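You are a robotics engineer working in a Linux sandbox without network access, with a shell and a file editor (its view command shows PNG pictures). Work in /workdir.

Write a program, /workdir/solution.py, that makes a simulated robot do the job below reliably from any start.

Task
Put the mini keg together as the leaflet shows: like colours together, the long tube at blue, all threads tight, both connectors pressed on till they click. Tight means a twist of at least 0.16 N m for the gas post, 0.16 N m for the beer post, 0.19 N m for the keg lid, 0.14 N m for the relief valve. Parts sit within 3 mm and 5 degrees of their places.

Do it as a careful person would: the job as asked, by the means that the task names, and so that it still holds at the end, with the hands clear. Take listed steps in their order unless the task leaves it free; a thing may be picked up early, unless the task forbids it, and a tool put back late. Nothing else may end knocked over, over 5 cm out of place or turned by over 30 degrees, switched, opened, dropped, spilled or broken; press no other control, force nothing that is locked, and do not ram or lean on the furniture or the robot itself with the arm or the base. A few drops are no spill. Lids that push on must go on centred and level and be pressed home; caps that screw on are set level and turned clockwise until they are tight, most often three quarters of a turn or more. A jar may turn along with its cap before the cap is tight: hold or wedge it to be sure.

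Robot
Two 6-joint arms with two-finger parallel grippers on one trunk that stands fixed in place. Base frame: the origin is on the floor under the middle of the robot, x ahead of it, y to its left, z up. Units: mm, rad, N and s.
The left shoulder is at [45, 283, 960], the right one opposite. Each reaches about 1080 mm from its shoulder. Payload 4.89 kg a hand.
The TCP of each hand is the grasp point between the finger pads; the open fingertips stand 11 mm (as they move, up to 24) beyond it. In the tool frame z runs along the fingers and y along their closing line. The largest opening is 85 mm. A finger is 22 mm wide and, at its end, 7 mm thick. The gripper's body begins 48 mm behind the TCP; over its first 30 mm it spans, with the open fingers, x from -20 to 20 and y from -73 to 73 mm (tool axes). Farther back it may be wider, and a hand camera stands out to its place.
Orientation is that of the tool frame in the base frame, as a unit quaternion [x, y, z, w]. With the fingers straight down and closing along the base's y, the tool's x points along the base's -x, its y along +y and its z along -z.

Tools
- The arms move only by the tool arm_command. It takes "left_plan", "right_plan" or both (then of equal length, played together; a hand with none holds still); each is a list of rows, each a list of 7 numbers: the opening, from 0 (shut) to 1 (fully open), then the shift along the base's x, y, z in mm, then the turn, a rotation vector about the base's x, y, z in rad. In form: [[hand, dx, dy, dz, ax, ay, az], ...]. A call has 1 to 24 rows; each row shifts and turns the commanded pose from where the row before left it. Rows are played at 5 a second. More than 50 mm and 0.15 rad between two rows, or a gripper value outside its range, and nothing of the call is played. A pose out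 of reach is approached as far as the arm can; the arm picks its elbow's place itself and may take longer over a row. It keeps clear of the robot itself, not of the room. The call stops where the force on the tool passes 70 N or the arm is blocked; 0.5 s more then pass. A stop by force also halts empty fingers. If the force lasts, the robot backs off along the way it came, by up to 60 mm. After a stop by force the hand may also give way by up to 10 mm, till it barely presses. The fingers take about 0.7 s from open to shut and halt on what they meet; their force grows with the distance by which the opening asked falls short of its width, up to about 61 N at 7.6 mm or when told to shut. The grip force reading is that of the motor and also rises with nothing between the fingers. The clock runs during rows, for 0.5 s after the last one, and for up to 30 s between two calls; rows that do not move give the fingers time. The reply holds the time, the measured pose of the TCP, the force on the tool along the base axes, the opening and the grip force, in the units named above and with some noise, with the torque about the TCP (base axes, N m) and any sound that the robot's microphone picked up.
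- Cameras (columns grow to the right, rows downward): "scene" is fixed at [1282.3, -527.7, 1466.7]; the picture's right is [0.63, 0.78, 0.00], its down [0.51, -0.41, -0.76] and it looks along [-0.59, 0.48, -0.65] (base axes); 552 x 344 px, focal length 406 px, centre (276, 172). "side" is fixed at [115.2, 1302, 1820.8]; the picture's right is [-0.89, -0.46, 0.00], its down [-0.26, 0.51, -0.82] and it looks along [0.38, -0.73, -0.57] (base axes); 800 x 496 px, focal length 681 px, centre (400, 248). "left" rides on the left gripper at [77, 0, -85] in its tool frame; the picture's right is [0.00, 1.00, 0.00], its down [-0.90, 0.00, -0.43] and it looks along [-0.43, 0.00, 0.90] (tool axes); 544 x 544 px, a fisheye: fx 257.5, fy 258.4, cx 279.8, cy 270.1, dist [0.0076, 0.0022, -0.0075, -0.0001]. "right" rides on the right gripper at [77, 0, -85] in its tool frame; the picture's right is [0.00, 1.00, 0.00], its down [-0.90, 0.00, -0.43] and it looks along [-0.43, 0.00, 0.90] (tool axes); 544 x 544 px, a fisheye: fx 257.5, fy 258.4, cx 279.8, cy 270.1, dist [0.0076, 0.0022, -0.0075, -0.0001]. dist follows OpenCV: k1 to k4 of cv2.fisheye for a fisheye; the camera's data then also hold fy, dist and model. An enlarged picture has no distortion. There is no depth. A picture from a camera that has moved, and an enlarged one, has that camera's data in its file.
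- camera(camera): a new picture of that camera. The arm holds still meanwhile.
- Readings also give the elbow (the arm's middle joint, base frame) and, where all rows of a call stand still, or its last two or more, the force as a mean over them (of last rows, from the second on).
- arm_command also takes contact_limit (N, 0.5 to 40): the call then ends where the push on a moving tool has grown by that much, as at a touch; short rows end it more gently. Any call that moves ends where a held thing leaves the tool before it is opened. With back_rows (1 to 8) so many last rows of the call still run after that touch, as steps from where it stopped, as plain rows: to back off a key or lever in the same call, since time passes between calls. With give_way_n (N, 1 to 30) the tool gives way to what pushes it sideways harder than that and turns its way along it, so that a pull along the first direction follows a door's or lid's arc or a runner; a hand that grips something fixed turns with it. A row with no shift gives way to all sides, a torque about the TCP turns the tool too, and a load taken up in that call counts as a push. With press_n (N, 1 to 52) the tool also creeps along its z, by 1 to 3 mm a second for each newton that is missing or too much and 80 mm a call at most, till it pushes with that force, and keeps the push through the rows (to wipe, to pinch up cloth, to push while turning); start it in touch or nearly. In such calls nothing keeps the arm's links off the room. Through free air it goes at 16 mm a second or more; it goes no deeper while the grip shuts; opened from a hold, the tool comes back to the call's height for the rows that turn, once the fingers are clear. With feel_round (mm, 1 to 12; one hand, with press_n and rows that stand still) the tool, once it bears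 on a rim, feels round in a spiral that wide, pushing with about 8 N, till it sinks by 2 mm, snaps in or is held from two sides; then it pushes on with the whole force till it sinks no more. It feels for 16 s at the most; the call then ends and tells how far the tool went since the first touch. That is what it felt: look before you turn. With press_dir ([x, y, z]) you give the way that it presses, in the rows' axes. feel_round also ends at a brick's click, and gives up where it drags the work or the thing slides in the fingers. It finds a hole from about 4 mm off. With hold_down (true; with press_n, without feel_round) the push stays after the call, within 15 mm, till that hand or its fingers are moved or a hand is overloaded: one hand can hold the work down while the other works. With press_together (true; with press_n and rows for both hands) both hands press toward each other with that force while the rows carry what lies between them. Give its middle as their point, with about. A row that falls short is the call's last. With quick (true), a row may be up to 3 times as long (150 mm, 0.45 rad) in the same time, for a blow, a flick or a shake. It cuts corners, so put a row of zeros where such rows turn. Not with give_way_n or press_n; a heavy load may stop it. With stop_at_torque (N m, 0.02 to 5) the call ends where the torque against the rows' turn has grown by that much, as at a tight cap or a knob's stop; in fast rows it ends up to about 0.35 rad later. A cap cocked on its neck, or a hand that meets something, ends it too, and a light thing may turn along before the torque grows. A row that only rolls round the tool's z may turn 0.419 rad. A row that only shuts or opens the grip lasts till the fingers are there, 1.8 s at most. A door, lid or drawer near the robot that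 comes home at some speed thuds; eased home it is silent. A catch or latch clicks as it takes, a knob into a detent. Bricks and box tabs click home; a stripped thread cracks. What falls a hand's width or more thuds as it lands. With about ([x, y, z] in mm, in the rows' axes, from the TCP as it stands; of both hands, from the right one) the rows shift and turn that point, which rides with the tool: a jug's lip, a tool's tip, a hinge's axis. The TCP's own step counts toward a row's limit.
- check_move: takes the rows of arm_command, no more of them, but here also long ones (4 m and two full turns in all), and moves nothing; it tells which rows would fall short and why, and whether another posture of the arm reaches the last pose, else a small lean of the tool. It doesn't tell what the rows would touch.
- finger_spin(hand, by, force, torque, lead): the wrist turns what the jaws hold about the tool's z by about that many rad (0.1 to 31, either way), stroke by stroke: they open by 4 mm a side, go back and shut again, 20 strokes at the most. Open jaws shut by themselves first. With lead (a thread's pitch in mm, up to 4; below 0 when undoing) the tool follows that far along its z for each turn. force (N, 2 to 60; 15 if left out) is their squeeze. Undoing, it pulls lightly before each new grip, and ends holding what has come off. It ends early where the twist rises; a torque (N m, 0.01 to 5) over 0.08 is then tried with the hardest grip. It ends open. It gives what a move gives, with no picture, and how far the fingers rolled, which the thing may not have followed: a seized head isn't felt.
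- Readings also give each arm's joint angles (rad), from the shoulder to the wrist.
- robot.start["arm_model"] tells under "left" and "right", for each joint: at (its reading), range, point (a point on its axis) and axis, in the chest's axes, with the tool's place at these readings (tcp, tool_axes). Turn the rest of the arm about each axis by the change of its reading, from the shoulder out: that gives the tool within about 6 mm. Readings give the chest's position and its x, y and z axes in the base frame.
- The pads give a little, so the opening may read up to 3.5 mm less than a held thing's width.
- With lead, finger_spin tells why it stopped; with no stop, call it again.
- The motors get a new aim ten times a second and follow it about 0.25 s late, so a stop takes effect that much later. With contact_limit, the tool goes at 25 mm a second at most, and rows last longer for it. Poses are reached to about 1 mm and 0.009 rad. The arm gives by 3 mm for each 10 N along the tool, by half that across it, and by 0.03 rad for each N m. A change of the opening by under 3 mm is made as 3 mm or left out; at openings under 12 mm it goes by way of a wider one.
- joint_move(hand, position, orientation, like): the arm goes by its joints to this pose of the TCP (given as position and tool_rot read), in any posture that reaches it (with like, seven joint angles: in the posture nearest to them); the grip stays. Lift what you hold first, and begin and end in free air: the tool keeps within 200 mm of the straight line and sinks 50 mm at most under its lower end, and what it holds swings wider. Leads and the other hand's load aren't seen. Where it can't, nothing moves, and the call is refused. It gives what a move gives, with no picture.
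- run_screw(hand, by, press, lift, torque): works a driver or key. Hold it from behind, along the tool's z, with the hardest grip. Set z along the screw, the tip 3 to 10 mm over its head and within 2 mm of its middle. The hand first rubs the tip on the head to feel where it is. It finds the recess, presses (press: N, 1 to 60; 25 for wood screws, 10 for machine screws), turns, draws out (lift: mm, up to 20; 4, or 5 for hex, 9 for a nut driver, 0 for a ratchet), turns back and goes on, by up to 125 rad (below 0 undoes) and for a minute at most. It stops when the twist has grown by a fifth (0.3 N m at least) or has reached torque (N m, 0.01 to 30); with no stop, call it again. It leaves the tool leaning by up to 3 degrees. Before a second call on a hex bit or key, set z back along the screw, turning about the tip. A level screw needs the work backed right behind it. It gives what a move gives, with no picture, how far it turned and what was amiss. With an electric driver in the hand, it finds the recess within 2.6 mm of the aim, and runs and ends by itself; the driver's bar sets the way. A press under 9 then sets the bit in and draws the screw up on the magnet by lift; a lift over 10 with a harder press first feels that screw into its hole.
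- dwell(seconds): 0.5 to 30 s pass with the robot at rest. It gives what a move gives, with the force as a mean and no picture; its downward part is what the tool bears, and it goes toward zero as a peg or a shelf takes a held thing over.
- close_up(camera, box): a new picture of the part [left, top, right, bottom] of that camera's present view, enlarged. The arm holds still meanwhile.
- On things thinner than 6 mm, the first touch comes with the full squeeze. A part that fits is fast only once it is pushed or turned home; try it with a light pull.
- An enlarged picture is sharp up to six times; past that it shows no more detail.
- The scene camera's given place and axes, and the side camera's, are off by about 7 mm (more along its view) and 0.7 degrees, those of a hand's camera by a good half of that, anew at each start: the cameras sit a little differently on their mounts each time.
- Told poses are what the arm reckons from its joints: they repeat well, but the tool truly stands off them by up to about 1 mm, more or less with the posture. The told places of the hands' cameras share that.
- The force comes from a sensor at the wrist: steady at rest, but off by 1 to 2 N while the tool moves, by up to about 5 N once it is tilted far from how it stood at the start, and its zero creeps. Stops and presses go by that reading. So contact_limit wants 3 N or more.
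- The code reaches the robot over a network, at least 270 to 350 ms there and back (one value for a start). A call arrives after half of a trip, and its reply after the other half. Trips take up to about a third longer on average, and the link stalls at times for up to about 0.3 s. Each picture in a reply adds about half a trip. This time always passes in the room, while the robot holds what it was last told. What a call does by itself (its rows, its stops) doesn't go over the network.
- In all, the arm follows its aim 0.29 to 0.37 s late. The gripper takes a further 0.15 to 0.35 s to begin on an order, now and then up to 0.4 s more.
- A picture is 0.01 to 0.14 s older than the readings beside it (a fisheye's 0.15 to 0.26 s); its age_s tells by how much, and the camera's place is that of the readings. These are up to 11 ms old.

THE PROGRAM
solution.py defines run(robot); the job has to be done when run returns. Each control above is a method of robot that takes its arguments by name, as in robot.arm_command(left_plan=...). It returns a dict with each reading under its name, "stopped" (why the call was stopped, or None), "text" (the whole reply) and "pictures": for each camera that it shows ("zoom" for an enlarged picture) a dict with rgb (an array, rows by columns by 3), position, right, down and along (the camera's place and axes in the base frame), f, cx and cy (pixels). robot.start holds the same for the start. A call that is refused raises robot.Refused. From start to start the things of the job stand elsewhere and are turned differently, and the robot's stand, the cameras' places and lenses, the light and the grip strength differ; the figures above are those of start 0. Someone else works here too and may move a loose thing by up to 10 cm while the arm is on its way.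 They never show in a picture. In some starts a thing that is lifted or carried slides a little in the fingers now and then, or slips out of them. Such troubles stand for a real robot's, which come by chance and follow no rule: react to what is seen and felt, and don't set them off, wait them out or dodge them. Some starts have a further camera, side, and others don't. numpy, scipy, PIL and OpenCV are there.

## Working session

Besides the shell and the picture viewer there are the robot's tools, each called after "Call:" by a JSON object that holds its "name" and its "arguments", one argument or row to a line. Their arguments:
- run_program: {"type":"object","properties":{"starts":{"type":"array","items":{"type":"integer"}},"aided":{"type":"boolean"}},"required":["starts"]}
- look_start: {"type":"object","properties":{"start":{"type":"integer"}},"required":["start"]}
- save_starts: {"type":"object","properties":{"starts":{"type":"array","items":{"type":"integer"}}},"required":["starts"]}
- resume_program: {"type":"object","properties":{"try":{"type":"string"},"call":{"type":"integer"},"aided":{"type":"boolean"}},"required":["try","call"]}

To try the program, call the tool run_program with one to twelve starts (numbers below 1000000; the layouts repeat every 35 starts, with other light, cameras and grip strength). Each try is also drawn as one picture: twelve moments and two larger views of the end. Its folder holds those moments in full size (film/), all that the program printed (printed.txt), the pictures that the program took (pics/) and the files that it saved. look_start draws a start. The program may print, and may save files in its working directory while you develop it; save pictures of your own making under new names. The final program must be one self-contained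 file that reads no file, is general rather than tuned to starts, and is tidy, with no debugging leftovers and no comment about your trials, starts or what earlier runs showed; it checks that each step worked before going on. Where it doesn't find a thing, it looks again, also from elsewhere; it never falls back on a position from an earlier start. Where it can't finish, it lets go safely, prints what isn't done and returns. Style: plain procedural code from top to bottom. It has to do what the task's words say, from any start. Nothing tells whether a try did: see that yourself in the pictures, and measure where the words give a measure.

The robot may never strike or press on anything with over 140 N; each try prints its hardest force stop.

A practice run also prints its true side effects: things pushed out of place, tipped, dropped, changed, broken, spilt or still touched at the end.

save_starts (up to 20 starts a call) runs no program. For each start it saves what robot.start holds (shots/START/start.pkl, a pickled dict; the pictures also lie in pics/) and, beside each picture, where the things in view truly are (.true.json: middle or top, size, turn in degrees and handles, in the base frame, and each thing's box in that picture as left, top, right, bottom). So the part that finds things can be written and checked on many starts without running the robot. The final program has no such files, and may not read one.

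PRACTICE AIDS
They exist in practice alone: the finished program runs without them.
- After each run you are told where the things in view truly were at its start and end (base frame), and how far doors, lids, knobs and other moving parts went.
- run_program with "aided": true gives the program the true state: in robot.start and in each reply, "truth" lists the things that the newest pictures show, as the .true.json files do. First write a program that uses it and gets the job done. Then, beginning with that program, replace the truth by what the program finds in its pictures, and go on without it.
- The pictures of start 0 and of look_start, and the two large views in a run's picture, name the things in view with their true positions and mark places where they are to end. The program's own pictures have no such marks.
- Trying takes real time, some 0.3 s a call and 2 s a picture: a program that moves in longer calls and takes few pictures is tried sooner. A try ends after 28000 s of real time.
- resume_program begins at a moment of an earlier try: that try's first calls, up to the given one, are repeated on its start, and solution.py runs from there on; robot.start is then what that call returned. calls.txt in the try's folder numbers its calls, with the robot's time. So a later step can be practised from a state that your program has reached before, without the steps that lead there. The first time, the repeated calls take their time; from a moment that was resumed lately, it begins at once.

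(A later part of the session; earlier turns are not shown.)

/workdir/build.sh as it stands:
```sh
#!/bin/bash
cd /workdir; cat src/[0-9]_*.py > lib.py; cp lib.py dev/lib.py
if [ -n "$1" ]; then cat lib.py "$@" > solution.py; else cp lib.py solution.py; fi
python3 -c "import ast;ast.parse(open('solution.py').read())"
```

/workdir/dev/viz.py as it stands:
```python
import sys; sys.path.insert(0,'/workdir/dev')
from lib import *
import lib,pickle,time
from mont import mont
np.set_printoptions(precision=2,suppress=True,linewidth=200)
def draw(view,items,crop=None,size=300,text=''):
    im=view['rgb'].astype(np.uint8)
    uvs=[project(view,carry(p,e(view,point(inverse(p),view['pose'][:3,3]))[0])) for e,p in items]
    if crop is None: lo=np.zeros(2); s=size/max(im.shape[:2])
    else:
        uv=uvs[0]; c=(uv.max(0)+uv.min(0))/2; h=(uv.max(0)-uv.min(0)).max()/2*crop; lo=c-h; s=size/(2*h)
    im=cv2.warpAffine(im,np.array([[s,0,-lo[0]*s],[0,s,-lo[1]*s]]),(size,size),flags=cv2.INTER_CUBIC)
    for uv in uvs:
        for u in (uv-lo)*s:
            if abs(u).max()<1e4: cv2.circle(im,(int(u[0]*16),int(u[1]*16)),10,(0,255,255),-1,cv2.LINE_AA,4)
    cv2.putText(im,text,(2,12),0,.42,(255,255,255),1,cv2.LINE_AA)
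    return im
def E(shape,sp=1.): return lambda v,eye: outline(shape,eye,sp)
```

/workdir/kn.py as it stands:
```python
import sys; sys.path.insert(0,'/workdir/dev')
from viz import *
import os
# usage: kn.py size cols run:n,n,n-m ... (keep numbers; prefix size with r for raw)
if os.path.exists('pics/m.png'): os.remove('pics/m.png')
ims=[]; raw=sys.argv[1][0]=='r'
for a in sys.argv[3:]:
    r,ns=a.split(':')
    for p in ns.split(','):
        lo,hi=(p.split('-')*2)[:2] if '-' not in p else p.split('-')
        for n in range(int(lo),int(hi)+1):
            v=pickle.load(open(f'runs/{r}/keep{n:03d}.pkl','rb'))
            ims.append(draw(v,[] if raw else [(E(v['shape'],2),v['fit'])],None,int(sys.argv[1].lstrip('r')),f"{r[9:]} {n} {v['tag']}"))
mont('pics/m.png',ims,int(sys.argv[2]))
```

```bash
cd /workdir; sed 's/np.float64//g' runs/024_start17/log.txt | tr -s ' ' | awk '/DONE long/{p=1} p' | grep -v -E "^ (still|gripped|keg 0)" | cut -c1-130 | head -110
```

```text
DONE long tube
gas poppet 155 328.6
 inspect gas poppet [(0.2), (0.05), (0.02)] 0.36 [851.2 327.68 753.01] -0.8
 plan left 55 9.4 2.8 True
 in hand gas poppet 0.34 0.34 [ 1.18 -0.68 0.97] [0.63 1.33 0.91] 1.3
 HELD TRUE [ 0.98 -0.18 0.82] tilt 90 89.0
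 setting 1.8 53.86201388288165
 SET FAILED
 SET FAILED
 DROPPED
gas poppet 171 371.4
 inspect gas poppet [(0.22)] 0.36 [869.55 268.95 753.02] -0.8
 plan left -75 9.4 2.4 False
 TAKE FAILED
 DROPPED
gas poppet 205 453.9
 inspect gas poppet [(0.24)] 0.41 [870.15 267.31 752.92] -0.8
 plan left -90 9.4 0.7 False
 TAKE FAILED
gas poppet 224 495.2
 inspect gas poppet [(0.09), (0.0)] 0.21 [869.65 261.3 751.5 ] -2.4
 inspect gas poppet [(0.1), (0.01)] 0.41 [870.08 262.02 753.55] -0.2
 plan left -105 9.4 1.1 False
 in hand gas poppet 0.33 0.4 [0.95 0.07 0.04] [-0.18 2.6 -0.68] 8.0
 HELD TRUE [ 0.55 -0.23 0.66] tilt 90 92.9
gas poppet 249 550.5
 inspect gas poppet [(0.21)] 0.36 [794.78 373.85 753.41] -0.4
 plan left 55 9.4 2.8 True
 in hand gas poppet 0.43 0.43 [ 0.89 -0.12 0.71] [-0.04 0.6 -0.06] 0.7
 HELD TRUE [0.58 0.05 0.67] tilt 90 88.9
 setting 1.9 54.316858048672735
 in hand gas poppet 0.34 0.34 [-0.24 -0.25 -0.23] [-0.04 -0.64 -0.06] -0.8
 HELD TRUE [-0.08 0.2 0.25] tilt 1 0.5
 lowered gas poppet True 8.7 [ 0.5 0.11 12.02] 0.1
 on seat gas poppet 0.38 [0.27 0.09 0.11] 0.41 [ 0.26 0.05 11.82] 1.1 -70.2
 TRUE poppet3 [-45.46 -35.55 166. ] 0 -80.0 [11. 41.] keg [802.0, 23.0, 817.0] -47.0 call 280
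DONE gas poppet
beer poppet 280 606.1
 inspect beer poppet [(0.22)] 0.38 [ 679.08 -294.25 752.96] -0.8
 plan right 55 9.4 2.8 True
 in hand beer poppet 0.4 0.4 [ 0.73 -0.1 0.44] [ 0.2 -0.47 0.29] -0.5
 HELD TRUE [-1.06 0.07 0.98] tilt 90 88.3
 setting 2.7 55.58786860226129
 in hand beer poppet 0.33 0.33 [-0.3 -0.23 -0.23] [ 0.3 -0.26 0.44] -0.3
 HELD TRUE [ 0.41 -0.7 -0.36] tilt 2 0.3
 lowered beer poppet True 10.7 [ 0.07 -0.04 12.56] 0.2
 on seat beer poppet 0.34 [-0.25 -0.23 0.22] 0.43 [-0.06 0.41 11.7 ] 0.2 110.0
 TRUE poppet3 [ 46.51 -35.17 166. ] 0 186.0 [11. 41.] keg [802.0, 23.0, 817.0] -47.0 call 314
DONE beer poppet
 on seat gas poppet 0.34 [-0.12 0.04 0.26] 0.38 [-0.32 0.66 11.8 ] 0.8 0.0
gas post 319 680.0
 inspect gas post [(0.31)] 0.42 [635.28 400.14 754.42] -1.7
 plan left 70 27.4 1.8 True
 in hand gas post 0.54 0.54 [ 1.88 -0.56 1.56] [0.05 0.87 0.14] 0.9
 HELD TRUE [-0.03 -0.62 -0.07] tilt 83 82.3
 setting 1.7 68.97090195340527
 SET FAILED
 SET FAILED
 DROPPED
 on seat gas poppet 0.37 [-0.13 0.96 -0.28] 0.41 [-0.18 0.06 11.76] 0.8 -0.0
gas post 339 723.1
 inspect gas post [(0.34)] 0.43 [617.7 416.94 752.31] -1.6
 plan left 55 27.4 0.7 True
 in hand gas post 0.44 0.44 [ 1.64 -0.23 1.26] [0.24 0.37 0.35] 0.5
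 HELD TRUE [ 0.55 -1.04 0.31] tilt 90 89.5
 setting 1.3 54.72791976736677
 in hand gas post 0.35 0.35 [-0.07 -0.13 0.04] [0.11 0.16 0.15] 0.3
 HELD TRUE [-0.6 -0.27 -1.01] tilt 0 0.6
 lowered gas post True 3.5 [0.2 0.82 7.34] 0.5
 on seat gas post 0.37 [-0. 0.41 -0.1 ] 0.42 [0.14 0.09 6.57] 0.1 -90.0
 TRUE gas post [-46.14 -36.28 168. ] 0 68.0 [ 6. 49.] keg [802.0, 23.0, 817.0] -47.0 call 403
 TRUE gas post [-46.14 -36.28 164. ] 0 97.0 [ 2. 45.] keg [802.0, 23.0, 817.0] -47.0 call 410
 twist gas post 0.29 13
 on seat gas post 0.38 [ 0.51 -0.08 -0.1 ] 0.4 [0.15 0.16 2.16] 0.1 -90.1
 TRUE gas post [-46.14 -36.28 164. ] 0 74.0 [ 2. 45.] keg [802.0, 23.0, 817.0] -47.0 call 435
DONE gas post
 on seat beer poppet 0.32 [ 0.41 -0.78 0.08] 0.4 [ 0.09 0.31 11.96] 0.6 -0.0
 TRUE poppet3 [ 45.83 -35.9 166. ] 0 185.0 [11. 41.] keg [802.0, 23.0, 817.0] -47.0 call 441
beer post 441 1006.4
 inspect beer post [(0.37), (0.03)] 0.46 [ 799.55 -268.58 761.24] -1.5
 plan right 80 17 1.2 True
 in hand beer post 0.52 0.53 [1.63 0.28 1.58] [-0.12 0.71 -0.66] 0.6
 HELD TRUE [-1.68 -0.95 -0.19] tilt 90 89.2
 setting 2.8 79.20950376659297
 in hand beer post 0.48 0.49 [-0.07 0.48 0.06] [-0.16 0.04 -0.81] -0.1
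 HELD TRUE [ 0.32 -0.54 -1.66] tilt 2 0.7
 lowered beer post True 3.5 [ 3.75 -0.57 12.71] 0.2
 SET FAILED
 SET FAILED
 DROPPED
 on seat beer poppet 0.3 [-0.83 -0.7 0.23] 0.09 [-1.44 -0.77 14.16] 7.3 -0.0
 TRUE poppet3 [ 44.8 -26.74 167. ] 48 185.0 [13. 40.] keg [802.0, 23.0, 817.0] -47.0 call 473
 NOT SEATED beer poppet
beer poppet 473 1070.9
 inspect beer poppet [(0.09), (0.04), (0.04)] 0.15 [ 532.24 -183.89 744.5 ] -1.7
 inspect beer poppet [(0.11), (0.06), (0.04)] 0.2 [571.96 45.3 745.8 ] -1.7
 inspect beer poppet [(0.08), (0.05), (0.04)] 0.2 [580.3 144.98 750.44] 1.4
 inspect beer poppet [(0.07), (0.05), (0.02)] 0.12 [ 519.97 -225.14 742.87] -3.4
 inspect beer poppet [(0.12), (0.04), (0.04)] 0.21 [ 561.56 -266.45 744.31] -2.7
 inspect beer poppet [(0.21), (0.06), (0.04)] 0.24 [564.79 270.25 754.38] -0.2
 inspect beer poppet [(0.13), (0.1), (0.04)] 0.19 [521.74 89.71 744.23] -3.0
 inspect beer poppet [(0.15), (0.04), (0.04)] 0.23 [529.97 161.32 743.63] -4.5
Stopped: the beer poppet cannot be found. Not done: beer poppet, beer post, lid, valve, gas connector, beer connector.
```

```bash
cd /workdir && sed -n '460,469p' runs/024_start17/calls.log | cut -c1-420 | grep -v -E "close|camer"; echo; grep -h -E "leaves|left the|slipp|thud" runs/024_start17/calls.log | cut -c1-300; echo; grep -h -E "lowered (gas|beer) (post|conn)|lowered (lid|valve)" runs/02[34]_start*/log.txt | wc -l;  grep feel_round runs/02[34]_start*/calls.log | sed -E 's/runs.0(..)_start([0-9]+).calls.log:([0-9]+).* w([0-9.]+) j[-0-9.]+/\1:\2:\3 w\4/; s/the (left|right) tool went//' | cut -c1-200; rm -f pics/m.png; n=$(ls runs/024_start17/keep*.pkl | wc -l); python3 kn.py 330 4 024_start17:$((n-3))-$n
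```

```text
460 1044.3 arm_c {contact_limit: 5} r x6 o8.0 [ 0. 0. -18.] [0. 0. 0.] -> p[797.0 -56.9 966.9] f[0.37 -1.64 -2.32] t[0.15 -0.08 0.18] w16.0 j2.81
463 1047.2 arm_c r x2 o8.0 [-0.1 1.8 -3.3] [0. 0. 0.] -> p[796.4 -55.4 963.7] f[0.3 -1.5 -2.2] t[0.13 -0.07 0.18] w16.0 j2.81
464 1048.6 arm_c r x2 o8.0 [ 0.5 0.3 -0.1] [0. 0. 0.] -> p[797.0 -54.6 963.7] f[0.4 -1.5 -2.3] t[0.14 -0.08 0.18] w16.0 j2.81
465 1054.3 arm_c {contact_limit: 4} r x24 o8.0 [ 0. 0. -28.2] [0. 0. 0.] -> p[797.0 -54.6 935.4] f[0.4 -1.4 -1.8] t[0.08 -0.03 0.21] w16.0 j2.81
466 1056.0 arm_c {contact_limit: 4} r x11 o8.0 [ 0. 0. -12.9] [0. 0. 0.] -> p[796.8 -54.6 934.2] f[0.2 -1.7 -2.0] t[0.19 -0.07 0.16] w16.0 j2.82 stopped in row 4 (right hand): the force on the tool changed by as much as was asked; the commanded pose now lies on the rows line as far along as the tool got
467 1061.3 arm_c {press_n: 5 press_dir: [0 0 -1] feel_round: 2.5} r x2 o8.0 [0. 0. 0.] [0. 0. 0.] -> p[800.6 -55.9 931.7] f[-0.07 -1.33 2.09] t[0.21 -0.11 0.13] w7.2 j2.82 the right tool went since the first touch: [3.7 -1.3 -2.5] | stopped in row 2 (right hand): the held thing left the tool; the commanded pose is now the measured one
468 1064.5 arm_c r x11 o8.0 [ 0. 0. 53.8] [0. 0. 0.] -> p[800.6 -56.3 986.0] f[0.7 -1.4 -2.8] t[0.26 -0.12 0.21] w7.2 j2.82
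469 1067.2 arm_c r x8 o8.0 [-49. -47.5 -35.1] [-0.62 0. -0.1 ] -> p[751.3 -103.5 950.3] f[-0.51 -1.31 -1.33] t[0.09 -0.07 0.09] w7.2 j2.22

170 367.4 arm_c l x18 o0.4 [-104.6 -257.1 123.1] [-1.08 1.17 0.35] -> p[814.7 256.2 886.9] f[0.5 0.8 1.0] t[-0.09 0.13 -0.05] w0.0 j0.65 heard: thud | stopped in row 7 (left hand): the held thing left the tool; the commanded pose is now the measured one
205 453.9 arm_c l x8 o0.4 [ 0. 0. 50.] [0. 0. 0.] -> p[859.2 267.6 803.6] f[0.8 -0.5 -0.4] t[0.09 0.11 -0.03] w0.0 j0.03 stopped in row 5 (left hand): the held thing left the tool; the commanded pose is now the measured one
246 544.5 arm_c {contact_limit: 5} l x7 o0.4 [ 0. 0. -26.] [0. 0. 0.] -> p[796.6 372.5 792.4] f[0.5 -1.0 1.6] t[0.14 0.01 -0.04] w0.0 j2.58 stopped in row 5 (left hand): the held thing left the tool; the commanded pose is now the measured one
333 712.5 arm_c l x14 o18.4 [ 80.5 -345.6 138.5] [ 0.02 -1.41 -0.45] -> p[658.8 278.5 869.5] f[0.6 -0.8 0.0] t[0.14 0.07 0.05] w18.2 j-2.61 stopped in row 4 (left hand): the held thing left the tool; the commanded pose is now the measured one
467 1061.3 arm_c {press_n: 5 press_dir: [0 0 -1] feel_round: 2.5} r x2 o8.0 [0. 0. 0.] [0. 0. 0.] -> p[800.6 -55.9 931.7] f[-0.07 -1.33 2.09] t[0.21 -0.11 0.13] w7.2 j2.82 the right tool went since the first touch: [3.7 -1.3 -2.5] | stopped in row 2 (right hand): the held thing left the tool; the co

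117
23:0:332 w16.8  since the first touch: [-0.5 0.0 -7.3] | stopped in row 2 (right hand): it sank and bears again or is held from two sides; the commanded pose is now the measured one
23:0:465 w24.8  since the first touch: [-1.4 0.8 -5.2] | stopped in row 2 (right hand): it sank and bears again or is held from two sides; the commanded pose is now the measured one
23:1:277 w17.2  since the first touch: [-0.3 -1.5 -7.7] | stopped in row 2 (left hand): it sank and bears again or is held from two sides; the commanded pose is now the measured one
23:1:423 w57.8  since the first touch: [-0.9 0.5 -7.0] | stopped in row 2 (left hand): it sank and bears again or is held from two sides; the commanded pose is now the measured one
23:10:321 w25.2  since the first touch: [0.0 0.8 -7.4] | stopped in row 2 (right hand): it sank and bears again or is held from two sides; the commanded pose is now the measured one
23:10:384 w58.4  since the first touch: [-7.0 -1.8 -0.1]
23:11:285 w26.7  since the first touch: [-0.3 0.7 -7.5] | stopped in row 2 (left hand): it sank and bears again or is held from two sides; the commanded pose is now the measured one
23:11:406 w58.3  since the first touch: [-0.4 -1.0 -6.7] | stopped in row 2 (left hand): it sank and bears again or is held from two sides; the commanded pose is now the measured one
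23:3:307 w25.2  since the first touch: [-0.2 -0.8 -7.5] | stopped in row 2 (right hand): it sank and bears again or is held from two sides; the commanded pose is now the measured one
23:4:358 w58.1  since the first touch: [-0.2 -0.1 -1.4] | stopped in row 2 (left hand): it sank and bears again or is held from two sides; the commanded pose is now the measured one
23:5:301 w27.1  since the first touch: [0.7 -0.1 -7.4] | stopped in row 2 (right hand): it sank and bears again or is held from two sides; the commanded pose is now the measured one
23:5:358 w58.0  since the first touch: [-0.7 0.1 -5.7] | stopped in row 2 (left hand): it sank and bears again or is held from two sides; the commanded pose is now the measured one
23:5:422 w24.8  since the first touch: [0.0 -9.0 0.0]
23:8:474 w25.2  since the first touch: [1.1 1.8 -7.4] | stopped in row 2 (right hand): it sank and bears again or is held from two sides; the commanded pose is now the measured one
23:8:533 w58.3  since the first touch: [-0.3 1.0 -6.9] | stopped in row 2 (left hand): it sank and bears again or is held from two sides; the commanded pose is now the measured one
23:9:282 w25.2  since the first touch: [0.7 0.1 -7.5] | stopped in row 2 (left hand): it sank and bears again or is held from two sides; the commanded pose is now the measured one
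24:12:329 w25.1  since the first touch: [0.5 0.6 -7.3] | stopped in row 2 (right hand): it sank and bears again or is held from two sides; the commanded pose is now the measured one
24:12:448 w24.7  since the first touch: [0.2 0.0 -4.9] | stopped in row 2 (right hand): it sank and bears again or is held from two sides; the commanded pose is now the measured one
24:13:420 w58.5  since the first touch: [-0.1 -0.3 -7.1] | stopped in row 2 (left hand): it sank and bears again or is held from two sides; the commanded pose is now the measured one
24:14:495 w24.8  since the first touch: [0.1 0.0 0.0] | stopped in row 2 (right hand): it sank and bears again or is held from two sides; the commanded pose is now the measured one
24:16:378 w25.1  since the first touch: [-0.2 -0.2 -7.5] | stopped in row 2 (left hand): it sank and bears again or is held from two sides; the commanded pose is now the measured one
24:17:396 w27.4  since the first touch: [-0.5 1.1 -7.7] | stopped in row 2 (left hand): it sank and bears again or is held from two sides; the commanded pose is now the measured one
24:17:467 w7.2  since the first touch: [3.7 -1.3 -2.5] | stopped in row 2 (right hand): the held thing left the tool; the commanded pose is now the measured one
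24:19:238 w25.6  since the first touch: [-1.7 -0.1 -7.3] | stopped in row 2 (left hand): it sank and bears again or is held from two sides; the commanded pose is now the measured one
24:19:318 w25.2  since the first touch: [-1.7 0.4 -7.3] | stopped in row 2 (right hand): it sank and bears again or is held from two sides; the commanded pose is now the measured one
24:19:392 w58.0  since the first touch: [2.6 7.0 0.1]
24:19:510 w28.8  since the first touch: [0.0 -0.9 -5.9] | stopped in row 2 (left hand): it sank and bears again or is held from two sides; the commanded pose is now the measured one
24:20:249 w16.5  since the first touch: [-1.4 0.4 -7.6] | stopped in row 2 (left hand): it sank and bears again or is held from two sides; the commanded pose is now the measured one
24:20:314 w25.2  since the first touch: [0.0 -0.9 -7.4] | stopped in row 2 (right hand): it sank and bears again or is held from two sides; the commanded pose is now the measured one
24:20:378 w57.5  since the first touch: [-0.7 -0.2 -7.0] | stopped in row 2 (left hand): it sank and bears again or is held from two sides; the commanded pose is now the measured one
24:21:265 w25.6  since the first touch: [-2.0 -1.4 -6.7] | stopped in row 2 (left hand): it sank and bears again or is held from two sides; the commanded pose is now the measured one
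24:21:380 w25.6  since the first touch: [-0.6 1.0 -7.3] | stopped in row 2 (right hand): it sank and bears again or is held from two sides; the commanded pose is now the measured one
24:21:445 w58.0  since the first touch: [-0.6 0.2 -6.8] | stopped in row 2 (left hand): it sank and bears again or is held from two sides; the commanded pose is now the measured one
24:21:625 w28.8  since the first touch: [-2.0 0.2 -4.9] | stopped in row 2 (right hand): it sank and bears again or is held from two sides; the commanded pose is now the measured one
24:22:330 w27.3  since the first touch: [-0.4 0.2 -7.6] | stopped in row 2 (left hand): it sank and bears again or is held from two sides; the commanded pose is now the measured one
24:22:534 w24.8  since the first touch: [-0.6 -1.1 -5.5] | stopped in row 2 (right hand): it sank and bears again or is held from two sides; the commanded pose is now the measured one
```

View /workdir/pics/m.png

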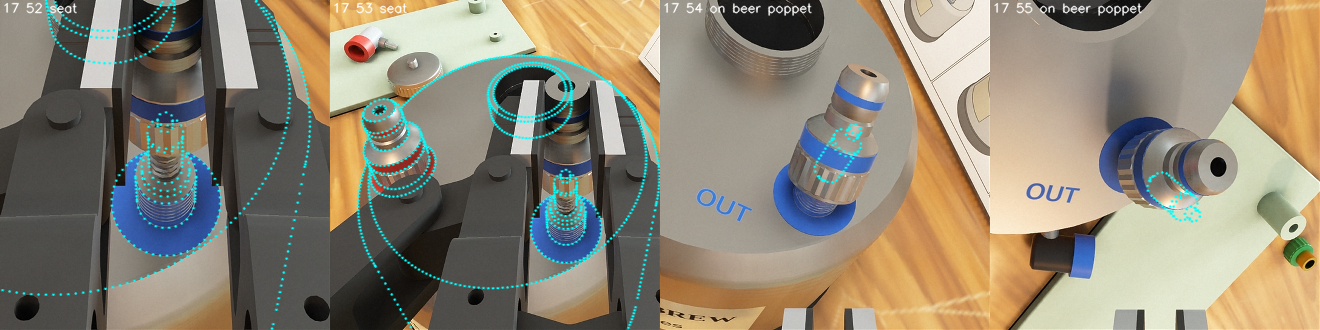

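```bash
cd /workdir && ./build.sh exp/common.py && wc -l src/*.py && cat src/9_run.py
```

```text
  261 src/1_base.py
  150 src/2_fit.py
  353 src/3_robot.py
  401 src/4_find.py
  156 src/5_plan.py
  231 src/6_handle.py
  143 src/7_seat.py
  101 src/8_fasten.py
  184 src/9_run.py
 1980 total


# ---------------------------------------------------------------- the job

def locate(name):
    """Makes sure of where a loose part lies."""
    thing = cell["things"][name]
    if thing["pose"] is not None:
        found = find_again(name, thing["pose"])
    else:
        found = find_near(name, thing.get("lost at", work_frame()[:3, 3]))
    while not found and thing["not at"]:
        found = find_near(name, thing["not at"].pop())
    if not found:
        raise GivingUp(f"the {name} cannot be found")


def note_lost(name, pose):
    place = heart(name, pose)
    cell["things"][name].update({"pose": None, "lost at": np.append(place[:2], support(place))})


def pick_up(name):
    """Takes a part whose pose is known; tells whether it is then held in a way that suits its seat."""
    plan = plan_pick(name, 10) or plan_pick(name, 4)
    if plan is None:
        raise GivingUp(f"the {name} lies where no hand can grip it")
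    hand, tool, grip, suits = plan
    print("  plan", hand, round(grip["tilt"] / DEG), grip["width"], round(grip["price"], 1), suits)  # DEBUG
    if take(hand, name, tool, grip):
        return suits
    print("  TAKE FAILED")  # DEBUG
    cell["things"][name]["failed"].append((hand, grip["tilt"]))
    return False


def deliver(name):
    """One attempt to bring a part from where it lies onto its seat; tells whether it was let go there."""
    thing = cell["things"][name]
    print(name, cell["robot"].n, cell["reading"]["time_s"])  # DEBUG
    if not thing.pop("askew", False):
        locate(name)
    tries = 2 * pick_up(name)
    if not cell["held"]:
        return False
    hand = cell["holder"]
    for _ in range(tries):
        if holds(hand, thing["width"]) and set_on_seat(hand, name):
            let_go(hand)
            return True
        print("  SET FAILED")  # DEBUG
    if holds(hand, thing["width"]):
        put_down(hand, name)
    if cell["held"]:
        print("  DROPPED")  # DEBUG
        note_lost(name, tool_pose(hand) @ thing["grip"])
        cell["held"] = None
    return False


def check_seat(name, lowest):
    """Looks for a part on its seat, down to some height; gives its height, its offset, its lean and its yaw, or None."""
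    last = inverse(seat_pose(name, 0)) @ cell["things"][name]["pose"]
    heights = np.arange(lowest, max(last[2, 3], lowest + 3) + 1, 3)
    pose = see_on_seat(name, frame(PARTS[name].port + np.outer(heights, UP), turn_between(np.eye(4), last)[2] * UP))
    if pose is None:
        return None
    return pose[2, 3] - PLATE, length((heart(name, pose) - PARTS[name].port)[:2]), lean(pose), turn_between(np.eye(4), pose)[2]


def rests_squarely(name):
    """Gives the height and the yaw of a part that rests squarely on its seat; else None, noting how it is."""
    thing, part = cell["things"][name], PARTS[name]
    seen = check_seat(name, part.loose)
    if seen and seen[0] < part.safe and seen[1] < 3.5 and seen[2] < 9 * DEG:
        return seen[0], seen[3]
    print("  NOT SEATED", name)  # DEBUG
    if seen:
        thing["askew"] = True
    else:
        note_lost(name, seat_pose(name, 0))
    return None


def note_fitted(remaining):
    """Makes all parts that no longer remain to be fitted a piece of the keg's shape."""
    things, shape = cell["things"], keg_shape()
    for name, part in PARTS.items():
        if name not in remaining:
            shape += [dict(body, pose=shifted(body["pose"], part.port + part.home * UP)) for body in part.shape]
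            things[name]["pose"] = None
    things["keg"] = describe("keg", shape, things["keg"]["pose"])


def poppet_stands(name, remaining):
    """Sees that a poppet has not fallen off its tube meanwhile; if it has, it is to be fitted anew."""
    remaining.insert(0, name)
    note_fitted(remaining)
    cell["things"][name]["pose"] = seat_pose(name, PARTS[name].home)
    if rests_squarely(name):
        remaining.remove(name)
        note_fitted(remaining)
    return name not in remaining


def fasten(name, height, yaw):
    """Screws, presses or pushes a part home, and sees that it is there."""
    thing, part = cell["things"][name], PARTS[name]
    fast, tilt = thing["kind"] in ("tube", "poppet"), 0
    for attempt in range(6):
        if fast and height < part.home + 1.8 and tilt < 4 * DEG and (thing["kind"] != "connector" or abs(yaw) < 3.5 * DEG):
            return
        if attempt == 5:
            raise GivingUp(f"the {name} could not be brought home")
        if thing["kind"] in THREADS:
            fast = screw_down(name, loose=height > part.home + 1.8)
        elif thing["kind"] == "connector":
            fast = press_on(name, yaw) or fast
        else:
            push_home(name)
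        seen = check_seat(name, part.home)
        if not seen:
            raise GivingUp(f"the {name} is no longer seen on its seat")
        height, _, tilt, yaw = seen


def assemble(remaining):
    """Fits the parts in the leaflet's order, striking each off the list once it is home."""
    for hand in HANDS:
        park(hand)
        if not calibrate(hand):
            nudge(hand, np.array([60.0, 0, 0]))
            calibrate(hand)
    if not find_everything():
        raise GivingUp("the keg and the boards cannot be found")
    save_cell(cell["robot"])  # DEBUG
    things = cell["things"]
    keg_place = things["keg"]["pose"][:3, 3].copy()
    attempts = collections.Counter()
    while remaining:
        name = remaining[0]
        attempts[name] += 1
        if attempts[name] > 12:
            raise GivingUp(f"the {name} could not be set on its seat")
        if "askew" not in things[name]:
            draw_keg_near()
            if name.endswith("post") and not poppet_stands(name.replace("post", "poppet"), remaining):
                continue
        resting = deliver(name) and rests_squarely(name)
        if resting:
            fasten(name, *resting)
            remaining.remove(name)
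            note_fitted(remaining)
            print("DONE", name)  # DEBUG
            save_cell(cell["robot"])  # DEBUG
    for _ in range(3):
        way_back = (keg_place - things["keg"]["pose"][:3, 3]) * (1, 1, 0)
        if length(way_back) > 40:
            move_keg(way_back - 12 * unit(way_back))


def clear_hands():
    """Puts down what is still held and takes both hands away."""
    if cell["held"]:
        try:
            put_down(cell["holder"], cell["held"])
        except GivingUp:
            nudge(cell["holder"], -400 * UP, speed=5, contact_limit=4)
            let_go(cell["holder"])
    cell["held"] = None
    for hand in HANDS:
        park(hand)


def run(robot):
    set_up(robot)
    remaining = list(PARTS)
    remaining = choose(remaining)  # DEBUG
    try:
        assemble(remaining)
        print("The keg is put together.")
    except (GivingUp, robot.Refused) as trouble:
        print(f"Stopped: {trouble}. Not done: {', '.join(remaining) or 'putting the keg back'}.")
    clear_hands()
```

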